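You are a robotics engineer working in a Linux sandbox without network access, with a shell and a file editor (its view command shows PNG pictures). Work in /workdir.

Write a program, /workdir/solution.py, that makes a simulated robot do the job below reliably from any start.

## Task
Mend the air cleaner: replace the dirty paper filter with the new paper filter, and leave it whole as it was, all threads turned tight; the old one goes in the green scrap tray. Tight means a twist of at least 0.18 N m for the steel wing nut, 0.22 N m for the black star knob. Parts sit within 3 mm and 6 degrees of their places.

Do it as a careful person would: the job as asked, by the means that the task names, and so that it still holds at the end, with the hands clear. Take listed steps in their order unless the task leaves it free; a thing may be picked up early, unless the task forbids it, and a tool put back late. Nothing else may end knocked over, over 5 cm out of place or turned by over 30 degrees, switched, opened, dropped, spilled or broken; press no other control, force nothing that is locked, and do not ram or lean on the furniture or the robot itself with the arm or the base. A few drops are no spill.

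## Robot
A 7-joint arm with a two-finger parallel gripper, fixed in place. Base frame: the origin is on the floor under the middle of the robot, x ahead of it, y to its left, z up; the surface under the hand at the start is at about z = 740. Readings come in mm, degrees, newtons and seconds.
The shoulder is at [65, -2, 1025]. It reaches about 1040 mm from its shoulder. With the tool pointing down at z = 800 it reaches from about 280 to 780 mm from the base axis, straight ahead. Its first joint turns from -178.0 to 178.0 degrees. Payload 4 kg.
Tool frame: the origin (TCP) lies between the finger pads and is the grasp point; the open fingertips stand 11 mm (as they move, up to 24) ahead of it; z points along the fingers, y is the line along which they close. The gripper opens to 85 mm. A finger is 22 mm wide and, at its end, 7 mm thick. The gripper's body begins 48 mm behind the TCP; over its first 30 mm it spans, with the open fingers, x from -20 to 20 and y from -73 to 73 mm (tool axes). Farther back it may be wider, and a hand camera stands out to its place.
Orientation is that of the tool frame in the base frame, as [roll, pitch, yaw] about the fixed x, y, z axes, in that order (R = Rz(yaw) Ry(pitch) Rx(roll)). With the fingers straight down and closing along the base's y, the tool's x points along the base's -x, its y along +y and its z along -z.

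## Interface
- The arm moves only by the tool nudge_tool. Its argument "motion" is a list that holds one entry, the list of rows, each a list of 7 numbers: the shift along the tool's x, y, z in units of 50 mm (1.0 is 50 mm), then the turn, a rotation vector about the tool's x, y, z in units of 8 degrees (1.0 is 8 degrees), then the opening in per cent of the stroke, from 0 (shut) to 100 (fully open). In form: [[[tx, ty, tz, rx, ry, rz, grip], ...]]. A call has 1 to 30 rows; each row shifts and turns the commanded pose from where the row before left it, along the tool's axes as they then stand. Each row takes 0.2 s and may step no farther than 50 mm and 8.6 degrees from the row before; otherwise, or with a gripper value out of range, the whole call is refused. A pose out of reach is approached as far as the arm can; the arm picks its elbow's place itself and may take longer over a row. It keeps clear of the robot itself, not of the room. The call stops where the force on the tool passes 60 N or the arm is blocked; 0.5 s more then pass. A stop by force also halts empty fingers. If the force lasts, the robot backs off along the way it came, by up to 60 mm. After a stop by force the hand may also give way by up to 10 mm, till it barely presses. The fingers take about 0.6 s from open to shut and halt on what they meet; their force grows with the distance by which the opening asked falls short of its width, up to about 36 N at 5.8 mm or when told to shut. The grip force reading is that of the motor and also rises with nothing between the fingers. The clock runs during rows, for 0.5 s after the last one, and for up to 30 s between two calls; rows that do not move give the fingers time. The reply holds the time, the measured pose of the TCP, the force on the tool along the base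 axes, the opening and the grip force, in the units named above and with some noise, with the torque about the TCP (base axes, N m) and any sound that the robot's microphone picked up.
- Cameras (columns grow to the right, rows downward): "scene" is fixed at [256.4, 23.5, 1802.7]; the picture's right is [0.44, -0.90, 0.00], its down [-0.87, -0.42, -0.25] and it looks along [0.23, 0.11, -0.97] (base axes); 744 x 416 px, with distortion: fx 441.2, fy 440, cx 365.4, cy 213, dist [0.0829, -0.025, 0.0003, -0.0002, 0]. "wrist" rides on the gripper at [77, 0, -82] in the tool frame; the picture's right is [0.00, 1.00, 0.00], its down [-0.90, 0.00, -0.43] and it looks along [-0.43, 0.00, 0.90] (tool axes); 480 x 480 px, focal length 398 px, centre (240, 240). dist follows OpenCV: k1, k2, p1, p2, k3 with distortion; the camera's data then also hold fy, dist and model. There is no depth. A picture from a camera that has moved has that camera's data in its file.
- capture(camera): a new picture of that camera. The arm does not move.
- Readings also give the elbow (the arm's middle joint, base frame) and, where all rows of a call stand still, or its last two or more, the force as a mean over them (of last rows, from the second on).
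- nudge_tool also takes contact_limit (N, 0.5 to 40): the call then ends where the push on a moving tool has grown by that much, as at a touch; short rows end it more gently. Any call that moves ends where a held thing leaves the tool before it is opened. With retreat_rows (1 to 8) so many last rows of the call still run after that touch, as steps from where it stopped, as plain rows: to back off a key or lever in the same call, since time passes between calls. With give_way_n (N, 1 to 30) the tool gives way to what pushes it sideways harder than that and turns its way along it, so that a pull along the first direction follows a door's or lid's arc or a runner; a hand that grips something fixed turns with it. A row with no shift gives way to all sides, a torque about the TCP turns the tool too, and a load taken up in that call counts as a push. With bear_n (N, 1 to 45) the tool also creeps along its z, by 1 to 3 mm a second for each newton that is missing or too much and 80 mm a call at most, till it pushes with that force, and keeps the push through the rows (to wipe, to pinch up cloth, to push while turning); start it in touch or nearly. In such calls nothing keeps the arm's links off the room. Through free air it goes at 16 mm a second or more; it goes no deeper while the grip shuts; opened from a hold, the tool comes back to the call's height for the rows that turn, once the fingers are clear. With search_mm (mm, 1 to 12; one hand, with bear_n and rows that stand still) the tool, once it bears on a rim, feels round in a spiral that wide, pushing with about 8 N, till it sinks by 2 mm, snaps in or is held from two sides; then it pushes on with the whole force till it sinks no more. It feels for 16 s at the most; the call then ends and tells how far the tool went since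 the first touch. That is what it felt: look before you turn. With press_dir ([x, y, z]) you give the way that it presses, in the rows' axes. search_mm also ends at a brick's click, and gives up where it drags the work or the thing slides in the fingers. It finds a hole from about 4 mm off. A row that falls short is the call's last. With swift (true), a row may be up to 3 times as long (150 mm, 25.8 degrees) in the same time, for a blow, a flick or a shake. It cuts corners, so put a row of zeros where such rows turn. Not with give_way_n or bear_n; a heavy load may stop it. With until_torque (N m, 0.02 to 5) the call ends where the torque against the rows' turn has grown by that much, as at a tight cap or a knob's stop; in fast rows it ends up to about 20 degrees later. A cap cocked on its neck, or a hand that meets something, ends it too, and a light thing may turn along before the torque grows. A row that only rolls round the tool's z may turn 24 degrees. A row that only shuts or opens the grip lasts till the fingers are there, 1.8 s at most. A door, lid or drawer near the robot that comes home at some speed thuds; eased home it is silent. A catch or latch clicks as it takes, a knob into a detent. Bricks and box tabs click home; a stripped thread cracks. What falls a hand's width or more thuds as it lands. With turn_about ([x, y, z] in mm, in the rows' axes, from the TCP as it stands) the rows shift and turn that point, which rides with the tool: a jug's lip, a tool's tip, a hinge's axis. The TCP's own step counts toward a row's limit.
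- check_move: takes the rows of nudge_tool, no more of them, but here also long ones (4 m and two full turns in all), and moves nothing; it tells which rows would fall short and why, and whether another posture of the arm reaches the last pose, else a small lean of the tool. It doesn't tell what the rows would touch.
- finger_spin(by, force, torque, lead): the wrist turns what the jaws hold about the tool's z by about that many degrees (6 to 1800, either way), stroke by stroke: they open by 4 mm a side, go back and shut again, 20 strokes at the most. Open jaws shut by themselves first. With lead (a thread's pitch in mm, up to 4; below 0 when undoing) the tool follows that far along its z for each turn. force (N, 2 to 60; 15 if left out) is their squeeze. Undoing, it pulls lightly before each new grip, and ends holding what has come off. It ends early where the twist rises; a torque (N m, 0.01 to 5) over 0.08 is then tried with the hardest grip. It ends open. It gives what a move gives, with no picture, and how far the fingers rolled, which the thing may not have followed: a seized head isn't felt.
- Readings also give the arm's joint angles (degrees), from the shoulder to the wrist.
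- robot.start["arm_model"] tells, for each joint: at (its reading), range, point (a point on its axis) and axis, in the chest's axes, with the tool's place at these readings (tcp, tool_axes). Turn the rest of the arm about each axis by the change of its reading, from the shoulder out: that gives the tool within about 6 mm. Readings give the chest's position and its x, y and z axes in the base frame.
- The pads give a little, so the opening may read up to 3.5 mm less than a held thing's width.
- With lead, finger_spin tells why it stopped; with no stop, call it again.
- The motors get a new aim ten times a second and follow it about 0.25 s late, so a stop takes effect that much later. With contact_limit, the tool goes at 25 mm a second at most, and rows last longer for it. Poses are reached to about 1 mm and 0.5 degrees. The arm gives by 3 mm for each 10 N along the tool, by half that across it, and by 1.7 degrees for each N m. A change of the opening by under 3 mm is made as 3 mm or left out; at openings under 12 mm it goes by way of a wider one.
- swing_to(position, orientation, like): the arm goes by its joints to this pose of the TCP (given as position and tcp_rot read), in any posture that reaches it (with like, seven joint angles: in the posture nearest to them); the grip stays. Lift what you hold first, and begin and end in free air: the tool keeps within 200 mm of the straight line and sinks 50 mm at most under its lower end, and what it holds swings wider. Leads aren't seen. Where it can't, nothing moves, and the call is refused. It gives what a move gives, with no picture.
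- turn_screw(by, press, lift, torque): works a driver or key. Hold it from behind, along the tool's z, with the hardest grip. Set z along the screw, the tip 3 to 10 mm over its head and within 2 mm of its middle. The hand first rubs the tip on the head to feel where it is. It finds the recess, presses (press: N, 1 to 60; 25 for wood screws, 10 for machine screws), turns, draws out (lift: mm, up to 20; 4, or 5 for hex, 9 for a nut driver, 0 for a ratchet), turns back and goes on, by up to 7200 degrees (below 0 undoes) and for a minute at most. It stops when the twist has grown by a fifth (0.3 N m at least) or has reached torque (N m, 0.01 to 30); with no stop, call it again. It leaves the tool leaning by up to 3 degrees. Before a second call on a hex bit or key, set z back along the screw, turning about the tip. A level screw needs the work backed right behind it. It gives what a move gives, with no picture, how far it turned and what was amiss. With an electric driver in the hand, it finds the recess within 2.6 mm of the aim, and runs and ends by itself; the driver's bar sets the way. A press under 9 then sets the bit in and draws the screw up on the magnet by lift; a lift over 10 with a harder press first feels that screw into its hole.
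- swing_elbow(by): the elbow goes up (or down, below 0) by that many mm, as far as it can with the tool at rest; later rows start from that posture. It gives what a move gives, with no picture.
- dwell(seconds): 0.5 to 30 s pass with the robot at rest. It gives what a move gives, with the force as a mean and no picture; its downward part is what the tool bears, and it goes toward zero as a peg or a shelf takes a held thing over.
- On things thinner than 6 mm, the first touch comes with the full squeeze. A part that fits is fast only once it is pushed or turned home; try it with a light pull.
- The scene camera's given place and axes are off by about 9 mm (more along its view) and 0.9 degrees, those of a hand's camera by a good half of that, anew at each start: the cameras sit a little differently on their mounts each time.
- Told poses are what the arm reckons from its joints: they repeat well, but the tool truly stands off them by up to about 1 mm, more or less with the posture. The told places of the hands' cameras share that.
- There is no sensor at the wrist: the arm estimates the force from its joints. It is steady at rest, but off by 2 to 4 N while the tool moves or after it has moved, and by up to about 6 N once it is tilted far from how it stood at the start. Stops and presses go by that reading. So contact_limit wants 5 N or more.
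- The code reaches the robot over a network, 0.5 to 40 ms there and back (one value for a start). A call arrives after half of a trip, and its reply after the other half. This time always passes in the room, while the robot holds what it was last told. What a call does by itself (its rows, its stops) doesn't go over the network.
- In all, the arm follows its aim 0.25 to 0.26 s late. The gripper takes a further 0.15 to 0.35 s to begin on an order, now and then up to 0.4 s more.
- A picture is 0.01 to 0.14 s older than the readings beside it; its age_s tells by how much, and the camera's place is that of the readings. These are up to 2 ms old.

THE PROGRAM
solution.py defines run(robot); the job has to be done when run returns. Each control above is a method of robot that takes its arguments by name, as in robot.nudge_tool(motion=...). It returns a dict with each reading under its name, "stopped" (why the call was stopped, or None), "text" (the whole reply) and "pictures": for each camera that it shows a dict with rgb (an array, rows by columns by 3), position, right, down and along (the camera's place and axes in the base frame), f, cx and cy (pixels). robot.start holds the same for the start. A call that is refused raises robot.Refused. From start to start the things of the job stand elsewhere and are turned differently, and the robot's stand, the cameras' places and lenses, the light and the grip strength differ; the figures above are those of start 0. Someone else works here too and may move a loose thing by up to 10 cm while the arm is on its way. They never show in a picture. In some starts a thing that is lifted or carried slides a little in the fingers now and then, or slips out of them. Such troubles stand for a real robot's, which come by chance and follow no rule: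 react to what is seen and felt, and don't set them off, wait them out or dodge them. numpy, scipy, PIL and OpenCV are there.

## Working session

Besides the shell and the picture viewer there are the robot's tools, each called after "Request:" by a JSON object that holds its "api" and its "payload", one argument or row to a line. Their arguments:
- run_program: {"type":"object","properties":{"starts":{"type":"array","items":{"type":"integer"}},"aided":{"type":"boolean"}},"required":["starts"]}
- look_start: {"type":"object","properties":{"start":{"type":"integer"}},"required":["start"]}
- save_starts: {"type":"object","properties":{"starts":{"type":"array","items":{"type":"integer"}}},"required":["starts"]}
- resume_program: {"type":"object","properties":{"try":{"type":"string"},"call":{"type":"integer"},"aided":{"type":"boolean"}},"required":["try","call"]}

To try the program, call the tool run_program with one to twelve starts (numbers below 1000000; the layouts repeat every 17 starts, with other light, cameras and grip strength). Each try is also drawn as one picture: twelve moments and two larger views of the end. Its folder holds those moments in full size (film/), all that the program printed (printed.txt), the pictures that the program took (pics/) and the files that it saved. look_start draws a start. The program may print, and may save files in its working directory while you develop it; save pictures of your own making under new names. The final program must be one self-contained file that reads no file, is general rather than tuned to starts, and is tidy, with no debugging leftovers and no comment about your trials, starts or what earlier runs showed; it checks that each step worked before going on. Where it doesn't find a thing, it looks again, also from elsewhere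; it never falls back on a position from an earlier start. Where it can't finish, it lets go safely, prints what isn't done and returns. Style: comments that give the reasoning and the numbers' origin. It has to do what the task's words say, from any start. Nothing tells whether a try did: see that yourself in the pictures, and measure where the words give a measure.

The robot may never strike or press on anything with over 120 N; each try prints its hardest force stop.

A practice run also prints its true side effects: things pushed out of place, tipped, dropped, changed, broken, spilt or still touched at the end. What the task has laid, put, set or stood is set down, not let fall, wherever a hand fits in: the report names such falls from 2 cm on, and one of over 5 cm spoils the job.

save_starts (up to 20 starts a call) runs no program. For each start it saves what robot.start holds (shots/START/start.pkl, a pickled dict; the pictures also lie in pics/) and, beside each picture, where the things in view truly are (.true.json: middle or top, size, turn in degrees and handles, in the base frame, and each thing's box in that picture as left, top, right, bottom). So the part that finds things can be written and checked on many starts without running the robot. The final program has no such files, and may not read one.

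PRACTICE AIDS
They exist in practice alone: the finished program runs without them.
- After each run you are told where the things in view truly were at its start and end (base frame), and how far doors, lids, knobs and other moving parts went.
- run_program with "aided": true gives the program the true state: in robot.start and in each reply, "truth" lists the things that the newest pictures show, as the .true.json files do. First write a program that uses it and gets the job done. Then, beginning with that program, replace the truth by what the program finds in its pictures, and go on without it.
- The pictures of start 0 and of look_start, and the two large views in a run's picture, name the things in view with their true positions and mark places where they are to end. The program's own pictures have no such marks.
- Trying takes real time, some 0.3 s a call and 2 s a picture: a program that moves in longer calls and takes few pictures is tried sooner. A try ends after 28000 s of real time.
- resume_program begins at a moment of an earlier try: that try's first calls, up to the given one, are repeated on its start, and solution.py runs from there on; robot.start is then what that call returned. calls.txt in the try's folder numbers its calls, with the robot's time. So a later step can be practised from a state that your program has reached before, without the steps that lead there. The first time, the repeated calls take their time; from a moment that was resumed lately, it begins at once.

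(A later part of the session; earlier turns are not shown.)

```bash
cd /workdir && cat dev/build.sh && cat dev/src/a_vision.py
```

```text
#!/bin/bash
cd /workdir
cat dev/src/[a-e]_*.py > dev/final.py
if [ "$1" = final ]; then cp dev/final.py solution.py; else cat dev/final.py dev/src/z_dev.py > solution.py; fi
python -c "import ast;ast.parse(open('solution.py').read())" && wc -l dev/final.py
"""Replace the paper filter of the air cleaner.

The cleaner is a stack on one upright stud: paper filter, foam sleeve, retainer,
wing nut, cover, star knob. It is stripped from the top, each part being stood on a
free patch of the bench, and built up again around the new filter.

All places come from the wrist camera, by fitting the parts' outlines to the edges in
its pictures. The parts have only about 0.5 mm of play on the stud, so the camera's
mount is first calibrated on the cleaner itself, and each part is looked at again
before it is gripped, in the hand, and after it is let go.

Units are mm, degrees, N and N m. Heights of parts count from the bench top.
"""
from dataclasses import dataclass
from functools import cached_property

import cv2
import numpy as np
from scipy.spatial.transform import Rotation

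UP = np.array([0.0, 0.0, 1.0])


# ---------------------------------------------------------------- geometry

def rotation(vector):
    """The matrix of a rotation vector given in degrees."""
    return Rotation.from_rotvec(vector, degrees=True).as_matrix()


def tool_axes(yaw, pitch=0.0):
    """Fingers down. At yaw 0 the camera is on the -x side and the jaws close along y;
    pitch swings the fingertips away from the camera's side."""
    return rotation([0, 0, yaw]) @ rotation([0, -pitch, 0]) @ np.diag([-1.0, 1.0, -1.0])


def bearing(vector):
    return float(np.degrees(np.arctan2(vector[1], vector[0])))


def polar(radius, degrees):
    angle = np.radians(degrees)
    return np.stack([radius * np.cos(angle), radius * np.sin(angle)], -1)


def nearest(angle, period, to):
    """The one of angle + k * period that lies nearest to `to`."""
    return angle + period * round((to - angle) / period)


def unit(vectors):
    return vectors / np.maximum(np.linalg.norm(vectors, axis=-1, keepdims=True), 1e-9)


def apart(a, b):
    """Horizontal distance."""
    return float(np.hypot(a[0] - b[0], a[1] - b[1]))


def grid(reach, step):
    """Horizontal offsets that fill a square."""
    ticks = step * np.arange(-round(reach / step), round(reach / step) + 1)
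    x, y = np.meshgrid(ticks, ticks)
    return np.c_[x.ravel(), y.ravel(), np.zeros(x.size)]


def fingertip(opening):
    """How far the fingertips stand ahead of the TCP; they swing forward as they shut."""
    return float(np.interp(opening, [17, 30, 42, 55, 68, 85], [24.1, 23.6, 22.3, 20.2, 16.7, 10.9]))


# ---------------------------------------------------------------- shapes

def trace(corners, spacing=3.0):
    """Points along a polyline, each with its direction: rows of six numbers."""
    rows = []
    for a, b in zip(np.array(corners, float), np.array(corners, float)[1:]):
        count = max(1, round(np.linalg.norm(b - a) / spacing))
        rows += [[*(a + (b - a) * (i + 0.5) / count), *unit(b - a)] for i in range(count)]
    return np.array(rows)


def ring(radius, height):
    angles = np.linspace(0, 360, int(np.clip(2 * radius, 16, 56)), endpoint=False)
    return np.c_[polar(radius, angles), 0 * angles + height, polar(1, angles + 90), 0 * angles]


class Shape:
    """A body of revolution about z, with its origin in the middle of its foot.

    profile: (radius, height) from the foot upward; rings: the circles that show as edges;
    skin: circles on the surface that has the given colour; period: the turn after which
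    the shape looks the same (0 if it is round).
    """
    period = 0

    def __init__(self, profile, rings, colour=None, skin=()):
        self.profile = np.array(profile, float)
        self.lines = np.vstack([ring(*circle) for circle in rings])
        self.colour = colour
        self.skin = np.vstack([ring(*circle)[::3, :3] for circle in skin]) if colour else None
        self.radius, self.height = self.profile.max(0)

    def contains(self, points):
        radius = np.interp(points[..., 2], self.profile[:, 1], self.profile[:, 0], 0, 0)
        return np.hypot(points[..., 0], points[..., 1]) < radius - 0.3

    def seen(self, points, eye):
        """Which points the body itself does not hide."""
        steps = np.arange(1.0, 1.5 * self.height + 10, 1.5)
        rays = points[:, None] + unit(eye - points)[:, None] * steps[:, None]
        return ~self.contains(rays).any(1)

    def outline(self, eye):
        """The edges that depend on the eye: the two sides of each tall upright wall."""
        rows = [np.zeros((0, 6))]
        off_axis = np.hypot(eye[0], eye[1])
        for (r, low), (r_above, high) in zip(self.profile, self.profile[1:]):
            if r == r_above and high - low > 30 and off_axis > r + 5:
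                for side in (-1, 1):
                    x, y = polar(r, bearing(eye) + side * np.degrees(np.arccos(r / off_axis)))
                    rows.append(trace([(x, y, low + 3), (x, y, high - 3)], 5))
        return np.vstack(rows)

    def edges(self, eye):
        rows = np.vstack([self.lines, self.outline(eye)])
        return rows[self.seen(rows[:, :3], eye)]


class Knob(Shape):
    """Six lobes, one of them along x, from 6.3 to 19.3 mm above the foot of a round hub."""
    period = 60

    def __init__(self):
        super().__init__([(17, 0), (17, 20)], [(17, 20)], "grey", [(4, 20), (10, 20)])
        self.lines = np.zeros((0, 6))

    @staticmethod
    def star(degrees):
        angle = np.radians(6 * degrees)
        return 15.1 + 2.26 * np.cos(angle) - 0.17 * np.cos(2 * angle) - 0.1 * np.cos(3 * angle)

    def contains(self, points):
        x, y, z = np.moveaxis(points, -1, 0)
        inside = np.hypot(x, y) < self.star(np.degrees(np.arctan2(y, x))) - 0.3
        return inside & (z > 6.6) & (z < 19.0)

    def outline(self, eye):
        """The upper rim where the wall faces away from the eye, the lower one elsewhere."""
        angles = np.arange(0.0, 360.0, 4.0)
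        rim = polar(self.star(angles), angles)
        along = unit(polar(self.star(angles + 0.1), angles + 0.1) - rim)
        facing = ((eye[:2] - rim) * along[:, ::-1] * [1, -1]).sum(1) > 0
        rows = np.c_[rim, np.where(facing, 6.3, 19.3), along, 0 * angles]
        behind = rows[:, None, :3] - unit(eye - rows[:, :3])[:, None] * np.arange(1.0, 20.0)[:, None]
        return rows[~self.contains(behind).any(1)]


class WingNut(Shape):
    """A conical hub with two wings, 2.8 mm thick, along x."""
    period = 180
    WING = np.array([(7.4, 10.0), (9.4, 14.6), (13.5, 16.1), (17.3, 15.1), (18.4, 12.0)])

    def __init__(self):
        super().__init__([(8.4, 0), (7.35, 9.3)], [(8.4, 0), (7.35, 9.3), (4.15, 9.3)])
        self.radius, self.height = self.WING.max(0)
        crests = [trace([(end * x, side, z) for x, z in self.WING], 1.5)
                  for end in (-1, 1) for side in (-1.4, 1.4)]
        tips = [trace([(end * 18.4, -1.4, 12), (end * 18.4, 1.4, 12)], 1.4) for end in (-1, 1)]
        self.lines = np.vstack([self.lines, *crests, *tips])

    def contains(self, points):
        x, y, z = np.moveaxis(points, -1, 0)
        crest = np.interp(abs(x), self.WING[:, 0], self.WING[:, 1], 0, 0)
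        return super().contains(points) | ((abs(y) < 1.2) & (z < crest - 0.3) & (z > abs(x) - 9.5))


class Cleaner(Shape):
    """The assembled cleaner: its dish and cover on a plate of 79 x 123 x 6 mm."""
    period = 180

    def __init__(self):
        super().__init__(
            [(20, 0), (21, 45.9), (40, 46), (40, 56), (36.2, 56.1), (36.2, 131.5), (33.15, 137.85),
             (21.2, 140.8), (21.2, 152.4), (19.7, 154), (15, 154.1), (17, 174)],
            [(40, 46), (33.15, 137.85), (19.7, 154)], "red", [(28, 139.5), (35, 135), (36.2, 122)])

    def outline(self, eye):
        """Of a side of the plate that faces the eye, the lower edge is the outline."""
        corners = np.array([(1, 1), (-1, 1), (-1, -1), (1, -1), (1, 1)]) * [39.6, 61.4]
        rows = [super().outline(eye)]
        for a, b in zip(corners, corners[1:]):
            z = 0 if (eye[:2] - (a + b) / 2) @ (a + b) > 0 else 6
            rows.append(trace([(*a, z), (*b, z)], 6))
        return np.vstack(rows)


class Tray(Shape):
    """An open box whose rim is 127 x 117 mm, 35 mm up."""
    period = 180

    def __init__(self):
        super().__init__([(82, 0), (82, 35)], [(82, 35)], "green", [(20, 4), (38, 4), (54, 30)])
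        sides = [[(-52, 58.5 * s, 34), (52, 58.5 * s, 34)] for s in (-1, 1)]
        sides += [[(63.5 * s, -47, 34), (63.5 * s, 47, 34)] for s in (-1, 1)]
        self.lines = np.vstack([trace(side, 6) for side in sides])

    def contains(self, points):
        return np.zeros(points.shape[:-1], bool)

    def outline(self, eye):
        return np.zeros((0, 6))


def paper_filter(colour):
    return Shape([(29.1, 0), (29.1, 3.9), (21, 4), (21.1, 51.8), (22.2, 51.9), (22.2, 54.5), (20.75, 56)],
                 [(29.1, 3.9), (22.2, 51.9), (20.75, 56), (4.5, 56)], colour, [(10, 56), (17, 56), (26, 4)])


# ---------------------------------------------------------------- pictures

@dataclass
class Pose:
    """Where a shape stands: the middle of its foot, its turn about its own axis, and the
    tilt of that axis as a rotation vector. `score` is the share of its edges that showed."""
    foot: np.ndarray
    yaw: float = 0.0
    tilt: tuple = (0.0, 0.0, 0.0)
    score: float = 0.0

    @cached_property
    def axes(self):
        return rotation(self.tilt) @ rotation([0, 0, self.yaw])

    def to_base(self, points):
        return points @ self.axes.T + self.foot

    def to_own(self, points):
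        return (points - self.foot) @ self.axes


class Camera:
    """What is learnt about the wrist camera during a run."""

    def __init__(self):
        self.mount = np.zeros(6)    # its true shift and turn from the told place, in its own axes
        self.margin = 7.0           # how well the fingers' place in the picture is known
        self.wood = None            # the bench's chroma, against which the colour cast is taken out


class Picture:
    def __init__(self, reading, camera):
        data = reading["pictures"]["wrist"]
        self.camera = camera
        self.rgb = np.asarray(data["rgb"], np.float32)
        self.smooth = cv2.GaussianBlur(self.rgb, (0, 0), 0.8)
        self.size = np.array(self.rgb.shape[1::-1])
        self.focal, self.centre = data["f"], np.array([data["cx"], data["cy"]]) - 0.5
        self.told_eye = np.array(data["position"], float)
        self.told_axes = np.array([data["right"], data["down"], data["along"]], float).T
        self.tcp = np.array(reading["position"], float)
        self.tool = Rotation.from_euler("xyz", reading["tcp_rot"], degrees=True).as_matrix()
        self.opening = reading["gripper_width"]
        self.covered = self.finger_mask()

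    @property
    def eye(self):
        return self.told_eye + self.told_axes @ self.camera.mount[:3]

    def project(self, points):
        local = (points - self.eye) @ (self.told_axes @ rotation(self.camera.mount[3:]))
        return local[..., :2] / np.maximum(local[..., 2:], 1.0) * self.focal + self.centre

    def hull(self, points):
        mask = np.zeros(self.rgb.shape[:2], np.uint8)
        pixels = np.clip(self.project(points), -5000, 5000).astype(np.int32)
        return cv2.fillConvexPoly(mask, cv2.convexHull(pixels), 1) > 0

    def finger_mask(self):
        """Each finger as two boxes, pad and links; the picture's border counts as covered too."""
        mask = np.ones(self.rgb.shape[:2], bool)
        mask[3:-3, 3:-3] = False
        half, tip, m = self.opening / 2, fingertip(self.opening), self.camera.margin
        boxes = [((-11 - m, 11 + m), (half - m, half + 14 + m), (tip + m, tip - 40)),
                 ((-18 - m, 18 + m), (half + 5 - m, 80), (tip - 24 + m, -45))]
        for side in (-1, 1):
            for xs, ys, zs in boxes:
                corners = np.array([(x, side * y, z) for x in xs for y in ys for z in zs])
                mask |= self.hull(corners @ self.tool.T + self.tcp)
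        return mask

    def index(self, pixels):
        """Rows and columns of the pixels; what lies outside lands on the covered border."""
        whole = np.clip(np.rint(pixels), 0, self.size - 1).astype(int)
        return whole[..., 1], whole[..., 0]

    @cached_property
    def chroma(self):
        """log(red / green) and log(blue / green), which a shadow leaves nearly unchanged."""
        logs = np.log(cv2.GaussianBlur(self.rgb, (0, 0), 1.5) + 4)
        return logs[..., ::2] - logs[..., 1:2]

    @cached_property
    def colours(self):
        """Against the wood, red parts read about (1, 0), the foam (0, -1), the tray
        (-0.5, -0.05) and anything grey (-0.2, 0.18); the limits lie about half way."""
        red, blue = np.moveaxis(self.chroma - self.camera.wood, -1, 0)
        green = (red < -0.28) & (red + blue < -0.25)
        return {"red": red > 0.25,
                "yellow": (blue < -0.35) & (abs(red) < 0.25),
                "green": green,
                "grey": (blue - red > 0.16) & (blue < 0.45) & ~green,
                "wood": (abs(blue - red) < 0.2) & (abs(blue + red) < 0.14)}

    @cached_property
    def gradient(self):
        return [cv2.Sobel(self.smooth, cv2.CV_32F, *order) / 8 for order in ((1, 0), (0, 1))]

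    @cached_property
    def grain(self):
        """The slope that counts as an edge: well over the median, which is noise and wood grain."""
        return max(2.5, 2.5 * float(np.median(np.linalg.norm(self.gradient[0][::4, ::4], axis=2))))

    @cached_property
    def edge_maps(self):
        """For eight directions of the normal: how clear an edge lies within two pixels."""
        dx, dy = self.gradient
        xx, xy, yy = (dx * dx).sum(2), (dx * dy).sum(2), (dy * dy).sum(2)
        slopes = [np.sqrt(np.maximum(c * c * xx + 2 * c * s * xy + s * s * yy, 0))
                  for c, s in polar(1, np.arange(8) * 22.5).astype(np.float32)]
        maps = []
        for k in range(8):
            excess = np.maximum(slopes[k] - 1.5 * slopes[k - 4] - self.grain / 2, 0)
            clear = cv2.dilate(excess / (excess + 2 * self.grain), np.ones((3, 3), np.uint8))
            maps.append(np.where(self.covered, 0.2, cv2.GaussianBlur(clear, (0, 0), 0.8)))
        return np.array(maps, np.float32)

    def drawn(self, shape, pose):
        """The shape's visible edge points, their pixels and their normals in the picture."""
        rows = shape.edges(pose.to_own(self.eye))
        pixels = self.project(pose.to_base(rows[:, :3]))
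        along = unit(self.project(pose.to_base(rows[:, :3] + 0.1 * rows[:, 3:])) - pixels)
        return rows[:, :3], pixels, along[:, ::-1] * [-1, 1]

    def match(self, shape, pose, reach):
        """For each edge point, the best edge within `reach` pixels along its normal:
        points, edge pixels, normals, weights (0 where there is none)."""
        points, pixels, normals = self.drawn(shape, pose)
        free = ~self.covered[self.index(pixels)]
        points, pixels, normals = points[free], pixels[free], normals[free]
        if not len(points):
            return points, pixels, normals, np.zeros(0)
        steps = np.arange(-reach - 0.5, reach + 0.6, 0.5)
        probes = (pixels[:, None] + normals[:, None] * steps[:, None]).astype(np.float32)
        dx, dy = (cv2.remap(g, probes, None, cv2.INTER_CUBIC) for g in self.gradient)
        nx, ny = normals.T[:, :, None, None]
        across = np.linalg.norm(dx * nx + dy * ny, axis=2)
        along = np.linalg.norm(dx * ny - dy * nx, axis=2)[:, 1:-1]
        before, slope, after = across[:, :-2], across[:, 1:-1], across[:, 2:]
        peak = (slope >= before) & (slope > after) & (slope > self.grain) & (slope > 1.4 * along)
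        strength = peak * slope / (slope + 3 * self.grain)
        best = np.arange(len(points)), np.argmax(strength * np.exp(-0.5 * (steps[1:-1] / reach) ** 2), 1)
        bend = np.minimum(before - 2 * slope + after, -1e-6)[best]
        shift = steps[1:-1][best[1]] + peak[best] * 0.25 * (before - after)[best] / bend
        return points, pixels + normals * shift[:, None], normals, strength[best]

    def score(self, shape, pose):
        """The share of the shape's edge points that have an edge within about a pixel.
        Hidden points count a little, so that a mere corner of the shape cannot score well."""
        weights = self.match(shape, pose, 1.0)[3]
        hidden = len(shape.edges(pose.to_own(self.eye))) - len(weights)
        return float((weights > 0).sum() / max(len(weights) + 0.3 * hidden, 1))

    def coloured(self, shape, pose, offsets=np.zeros((1, 3))):
        """The share of the shape's skin that has its colour, for each offset of the pose."""
        if not shape.colour:
            return np.ones(len(offsets))
        skin = pose.to_base(shape.skin[shape.seen(shape.skin, pose.to_own(self.eye))])
        where = self.index(self.project(skin + offsets[:, None]))
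        return np.where(self.covered[where], 0.25, self.colours[shape.colour][where]).mean(1)

    def search(self, shape, around, reach, yaws=None):
        """The likeliest poses of the shape within `reach` of a pose, best first.
        The area is cut into tiles, within which the shape is seen from much the same side."""
        if yaws is None:
            yaws = around.yaw + np.arange(0, max(shape.period, 1), 7.5)
        half = min(reach, 25)
        step = 2.5 * np.linalg.norm(around.foot + shape.height * UP - self.eye) / self.focal
        offsets, found = grid(half, min(step, 3.0)), []
        for tile in grid(reach - half, 2 * half):
            middle = Pose(around.foot + tile, tilt=around.tilt)
            pixel = self.project(middle.foot + shape.height / 2 * UP)
            if (abs(pixel - self.centre) > 0.6 * self.size).any():
                continue
            colour = self.coloured(shape, middle, offsets)
            likely = colour > 0.35
            for yaw in yaws if likely.any() else ():
                pose = Pose(middle.foot, yaw, around.tilt)
                points, _, normals = self.drawn(shape, pose)
                bins = np.rint(np.arctan2(normals[:, 1], normals[:, 0]) * 8 / np.pi).astype(int) % 8
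                where = self.index(self.project(pose.to_base(points) + offsets[likely, None]))
                scores = self.edge_maps[(bins, *where)].mean(1) * np.sqrt(colour[likely])
                best = np.argmax(scores)
                found.append(Pose(pose.foot + offsets[likely][best], yaw, around.tilt, scores[best]))
        return sorted(found, key=lambda pose: -pose.score)

    def refine(self, shape, pose, height=0.01, lean=0.01, sideways=5.0):
        """Fit the pose to the edges. The arguments say how far it may be off, in height, in
        tilt about the jaws' closing line (the only way a held part can tip) and sideways."""
        def posed(x):
            tilt = pose.tilt + x[4] * self.tool[:, 1]
            return [(self, shape, Pose(pose.foot + x[:3], pose.yaw + x[3], tilt))]
        x = fit(posed, np.zeros(5), [sideways, sideways, height, 10 if shape.period else 0.01, lean])
        fitted = posed(x)[0][2]
        fitted.score = self.score(shape, fitted) * min(1.0, self.coloured(shape, fitted)[0] / 0.5)
        return fitted

    def find(self, shape, around, reach, yaws=None, **freedom):
        """The best fitting pose near `around`; its score tells whether it is the real thing."""
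        fits = [self.refine(shape, pose, **freedom) for pose in self.search(shape, around, reach, yaws)[:3]]
        return max(fits, key=lambda pose: pose.score, default=Pose(around.foot))


def fit(posed, start, spread, reaches=(4, 3, 2, 1.5)):
    """Robust Gauss-Newton fit of parameters x, where posed(x) lists (picture, shape, pose).
    `spread` is how far each parameter is expected to lie from `start`."""
    x, prior = np.array(start, float), 0.25 / np.square(spread)
    for reach in reaches:
        matches = [picture.match(shape, pose, reach) for picture, shape, pose in posed(x)]
        strength = np.concatenate([match[3] for match in matches])

        def misses(values):
            return np.concatenate([
                ((picture.project(pose.to_base(points)) - pixels) * normals).sum(1)
                for (picture, _, pose), (points, pixels, normals, _) in zip(posed(values), matches)])

        first = misses(x)
        slopes = np.array([(misses(x + 0.01 * e) - first) / 0.01 for e in np.eye(len(x))]).T
        step = np.zeros(len(x))
        for _ in range(4):
            weights = strength / (1 + (2.5 * (first + slopes @ step) / reach) ** 2)
            step = -np.linalg.solve(slopes.T @ (weights[:, None] * slopes) + np.diag(prior),
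                                    slopes.T @ (weights * first) + prior * (x - start))
        x = x + step
    posed(x)
    return x
```

```bash
cd /workdir && cat dev/src/b_parts.py dev/src/c_arm.py dev/src/d_bench.py
```

```text
# ---------------------------------------------------------------- the parts

@dataclass(eq=False)
class Part:
    name: str
    shape: Shape
    seat: float             # height of its foot in the assembled cleaner
    hold: float             # height of the TCP over its foot when it is gripped
    width: float            # what the gripper reads on it
    opening: float          # the opening with which the fingers go round it
    squeeze: float = 0.0    # the opening asked to hold it
    pitch: float = 0.0      # of its thread
    stroke: float = 0.0     # how far it is turned in one grip: a multiple of its period
    across: float = 0.0     # the hand's yaw against the part's when it is carried
    firm: float = 0.0       # what the gripper reads in the grip for torque, at the part's own yaw


CLEANER = Cleaner()
TRAY = Part("scrap tray", Tray(), 0, 0, 0, 0)
TRAY_FLOOR = 4.0
STUD_TOP = 162.6
SURE = 0.55                 # parts that are there score 0.65 and more, chance fits under 0.4

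# The stud's tip must stay under the palm, 48 mm behind the TCP: that sets how far down the
# fingers get on the filters and the foam. The small parts are held just above their feet.
KNOB = Part("star knob", Knob(), 154, 28, 29.4, 46, pitch=1.0, stroke=240, firm=29.4)
COVER = Part("cover", Shape(
    [(36.2, 0), (36.2, 81.5), (33.15, 87.85), (21.2, 90.8), (21.2, 102.4), (19.7, 104)],
    [(36.2, 0), (33.15, 87.85), (21.2, 90.8), (21.2, 102.4), (19.7, 104), (3.7, 104)],
    "red", [(12, 104), (28, 89.5), (36.2, 70)]), 50, 72, 71.5, 85)
NUT = Part("wing nut", WingNut(), 119, 26.3, 36.5, 48, pitch=1.25, stroke=180, across=90, firm=14.3)
RETAINER = Part("retainer", Shape(
    [(29.1, 0), (29.1, 1.8), (13.2, 1.9), (13.2, 11.8), (12, 13)], [(29.1, 1.8), (12, 13), (4.4, 13)],
    "grey", [(8, 13), (19, 2), (25, 2)]), 106, 28, 26.3, 46)
# The foam is only nipped by 3 mm: squeezed further it goes oval and binds on the filter.
FOAM = Part("foam sleeve", Shape(
    [(29.3, 0), (29.3, 49.9), (28.4, 51)], [(29.3, 0.8), (28.4, 51), (24.1, 51)],
    "yellow", [(26.3, 51), (29.3, 40), (29.3, 20)]), 54, 62.5, 56, 76, squeeze=54.5)
DIRTY = Part("dirty filter", paper_filter(None), 50, 67, 43.7, 64)
NEW = Part("new filter", paper_filter("red"), 50, 67, 43.4, 64)


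# ---------------------------------------------------------------- the arm

class GiveUp(Exception):
    """The job cannot go on."""


class Arm:
    """Moves in base coordinates. The rows of nudge_tool are steps from the commanded pose,
    so that pose is kept here: `position`, `axes`, and the same as `yaw` and `pitch`."""
    STROKE = 85.3
    TOOL_LENGTH = 309.5     # wrist to TCP
    REACH = 726             # shoulder to wrist with the elbow still a little bent (735 straight)

    def __init__(self, robot):
        self.robot, self.reading = robot, robot.start
        self.shoulder = np.array(robot.start["chest position"]) + [60, 0, 0]
        self.opening = robot.start["gripper_width"]
        self.position, self.axes, self.yaw, self.pitch = self.tcp, self.tool, 0.0, 0.0

    @property
    def tcp(self):
        return np.array(self.reading["position"], float)

    @property
    def tool(self):
        return Rotation.from_euler("xyz", self.reading["tcp_rot"], degrees=True).as_matrix()

    @property
    def width(self):
        return self.reading["gripper_width"]

    def easy_yaw(self, place):
        """The yaw that puts the last joint in the middle of its range: camera on the far side."""
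        return bearing(place - self.shoulder[:len(place)]) - 180

    def reaches(self, position, axes):
        return np.linalg.norm(position - self.TOOL_LENGTH * axes[:, 2] - self.shoulder) < self.REACH

    def unfold(self, position, pitch):
        """Swing to a pose with the elbow up and the shoulder leaning forward. From the mirror
        posture, in which the arm may start, the first joint runs into its stop."""
        yaw = self.easy_yaw(position)
        angles = Rotation.from_matrix(tool_axes(yaw, pitch)).as_euler("xyz", degrees=True)
        self.reading = self.robot.swing_to(position=position.tolist(), orientation=angles.tolist(),
                                           like=[yaw + 180, 15, 0, 80, 0, 85 + pitch, 0])
        self.position, self.axes, self.yaw, self.pitch = position, tool_axes(yaw, pitch), yaw, pitch

    def follow(self, poses, **limits):
        """Go through poses (position, yaw, pitch), one row each. False if the arm was stopped."""
        for first in range(0, len(poses), 30):
            origin, rows = (self.position, self.yaw, self.pitch), []
            for position, self.yaw, self.pitch in poses[first:first + 30]:
                axes = tool_axes(self.yaw, self.pitch)
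                shift = self.axes.T @ (position - self.position) / 50
                turn = Rotation.from_matrix(self.axes.T @ axes).as_rotvec(degrees=True) / 8
                rows.append([*np.round([*shift, *turn], 8).tolist(), 100 * self.opening / self.STROKE])
                self.position, self.axes = position, axes
            self.reading = self.robot.nudge_tool(motion=[rows], **limits)
            if self.reading["stopped"]:
                self.take_stock(*origin)
                return False
        return True

    def take_stock(self, position, yaw, pitch):
        """After a stop the commanded pose lies on the rows' line, as far as the tool got,
        or, as the reply tells, at the measured pose."""
        measured_yaw = nearest(bearing(self.tool[:, 1]) - 90, 360, (yaw + self.yaw) / 2)
        if "row's line" in self.reading["stopped"]:
            line = unit(self.position - position)
            self.position = position + line * ((self.tcp - position) @ line)
            self.yaw = yaw if yaw == self.yaw else measured_yaw
        else:
            self.position, self.yaw, pitch = self.tcp, measured_yaw, None
        if pitch == self.pitch:
            self.axes = tool_axes(self.yaw, self.pitch)
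        else:
            self.axes, self.pitch = self.tool, float(np.degrees(np.arcsin(-self.tool[2, 0])))

    def move(self, position=None, yaw=None, pitch=None, stride=40.0, sweep=8.0, **limits):
        """A straight move, in rows of at most `stride` mm and `sweep` degrees (0.2 s each)."""
        here = np.array([*self.position, self.yaw, self.pitch])
        way = np.array([*(self.position if position is None else position),
                        self.yaw if yaw is None else yaw, self.pitch if pitch is None else pitch]) - here
        count = int(np.ceil(max(np.linalg.norm(way[:3]) / stride, np.linalg.norm(way[3:]) / sweep, 0.5)))
        steps = here + way * np.arange(1, count + 1)[:, None] / count
        return self.follow([(step[:3], step[3], step[4]) for step in steps], **limits)

    def go(self, position=None, yaw=None, pitch=None, stride=40.0):
        """A move through free air, which has to arrive."""
        for _ in range(3):
            if self.move(position, yaw, pitch, stride):
                return
        raise GiveUp("the arm was stopped: " + self.reading["stopped"])

    def roll(self, yaw, sweep=13.0, **limits):
        """Turn about the upright tool's own axis. Faster rows would fling the elbow about."""
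        self.move(pitch=0.0) if not np.allclose(self.axes, tool_axes(self.yaw)) else None
        return self.move(yaw=yaw, sweep=sweep, **limits)

    def at_height(self, z):
        return np.array([*self.position[:2], z])

    def feel(self, position, stride=1.5, force=6.0):
        """A slow move that ends at a touch. A stop comes 0.25 s late and the arm is as stiff
        as 3.3 N/mm, so 1.5 mm rows add some 6 N. True if nothing was met."""
        return self.move(position, stride=stride, contact_limit=force)

    def grip(self, opening):
        self.opening = float(min(opening, self.STROKE))
        self.move()


# ---------------------------------------------------------------- the bench

class Bench:
    """What is known of the work place: its height, the stud, where the loose things stand,
    and a map, in 10 mm cells, of where bare wood or something unknown was seen."""
    CELL = 10

    def __init__(self, height):
        self.height = height
        self.stud = None            # the pose of the cleaner
        self.loose = {}             # part -> pose
        x, y = np.meshgrid(np.arange(150, 1100, self.CELL), np.arange(-800, 800, self.CELL))
        self.cells = np.stack([x, y], -1).astype(float)
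        self.wood = np.zeros(x.shape, bool)
        self.other = np.zeros(x.shape, bool)

    def on_stud(self, height):
        return self.stud.foot + height * UP

    def things(self, skip=None):
        """Known things as upright cylinders: x, y, radius, height. The cleaner is two of them."""
        rows = [(*self.stud.foot[:2], 74, 10), (*self.stud.foot[:2], 42, 175)]
        rows += [(*pose.foot[:2], part.shape.radius, pose.foot[2] - self.height + part.shape.height)
                 for part, pose in self.loose.items() if part is not skip]
        return np.array(rows)

    def sort_cells(self, picture):
        """The cells that a picture shows as wood, and as something that is not a known thing."""
        hidden = picture.covered.copy()
        for x, y, radius, top in self.things():
            rim = ring(radius + 8, self.height)[:, :3] + [x, y, 0]
            hidden |= picture.hull(np.vstack([rim, rim + (top + 5) * UP]))
        where = picture.index(picture.project(np.dstack([self.cells, np.full(self.wood.shape, self.height)])))
        wood = cv2.blur(picture.colours["wood"].astype(np.float32), (7, 7))[where]
        return ~hidden[where] & (wood > 0.6), ~hidden[where] & (wood < 0.3)

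    def note(self, picture):
        wood, other = self.sort_cells(picture)
        self.wood |= wood
        self.other |= other

    def obstacles(self, skip=None):
        """Known things and unknown patches as cylinders. Nothing is known of a patch's height,
        so it is taken to rise steeply from its border, as the leaning leaflet does."""
        patches = cv2.morphologyEx((self.other & ~self.wood).astype(np.uint8), cv2.MORPH_OPEN, np.ones((3, 3)))
        depth = self.CELL * cv2.distanceTransform(patches, cv2.DIST_L2, 3)
        near = (depth > 0) & (depth < 140)
        unknown = np.c_[self.cells[near], np.full(near.sum(), 7.0), 20 + 1.6 * depth[near]]
        return np.vstack([self.things(skip), unknown])

    def clearance(self, obstacles, position, axes, opening):
        """The least gap between the obstacles and the hand, as a set of balls in the tool frame."""
        balls = [(0, 0, -70, 38), (0, 0, -130, 50), (77, 0, -82, 28), (45, 0, -100, 25), (60, 0, -185, 50)]
        for side in (-1, 1):
            balls += [(0, side * (opening / 2 + 3), fingertip(opening) - 10, 11),
                      (0, side * (opening / 2 + 10), -15, 14), (0, side * 52, -55, 22)]
        balls = np.array(balls)
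        x, y, z = (balls[:, :3] @ axes.T + position).T[:, :, None]
        beside = np.maximum(np.hypot(x - obstacles[:, 0], y - obstacles[:, 1]) - obstacles[:, 2], 0)
        above = np.maximum(z - self.height - obstacles[:, 3], 0)
        return float((np.hypot(beside, above) - balls[:, 3:]).min())

    def free_spot(self, part, shoulder):
        """The patch of bare wood nearest to the cleaner that leaves the hand room on all sides,
        and would still be in reach if the part were pushed 10 cm outward."""
        known = self.wood.astype(np.uint8)
        for x, y, radius, _ in self.things(part):
            known |= np.linalg.norm(self.cells - [x, y], axis=2) < radius + 40
        known = cv2.morphologyEx(known, cv2.MORPH_CLOSE, np.ones((3, 3)))
        room = self.CELL * cv2.distanceTransform(known, cv2.DIST_L2, 3)
        for x, y, radius, top in self.things(part):
            # Beside a tall thing the gripper's body and the camera need room, else just the fingers.
            tall = max(top, part.shape.height) > 60
            room = np.minimum(room, np.linalg.norm(self.cells - [x, y], axis=2) - radius - (25 if tall else -5))
        out = np.linalg.norm(self.cells - shoulder[:2], axis=2)
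        usable = self.wood & (out > 290) & (out < 590) & (room > part.shape.radius + 25)
        if not usable.any():
            raise GiveUp(f"no free place for the {part.name}")
        cost = np.linalg.norm(self.cells - self.stud.foot[:2], axis=2)
        cost = cost + 10 * np.maximum(part.shape.radius + 60 - room, 0)
        return np.array([*self.cells[usable][np.argmin(cost[usable])], self.height])
```

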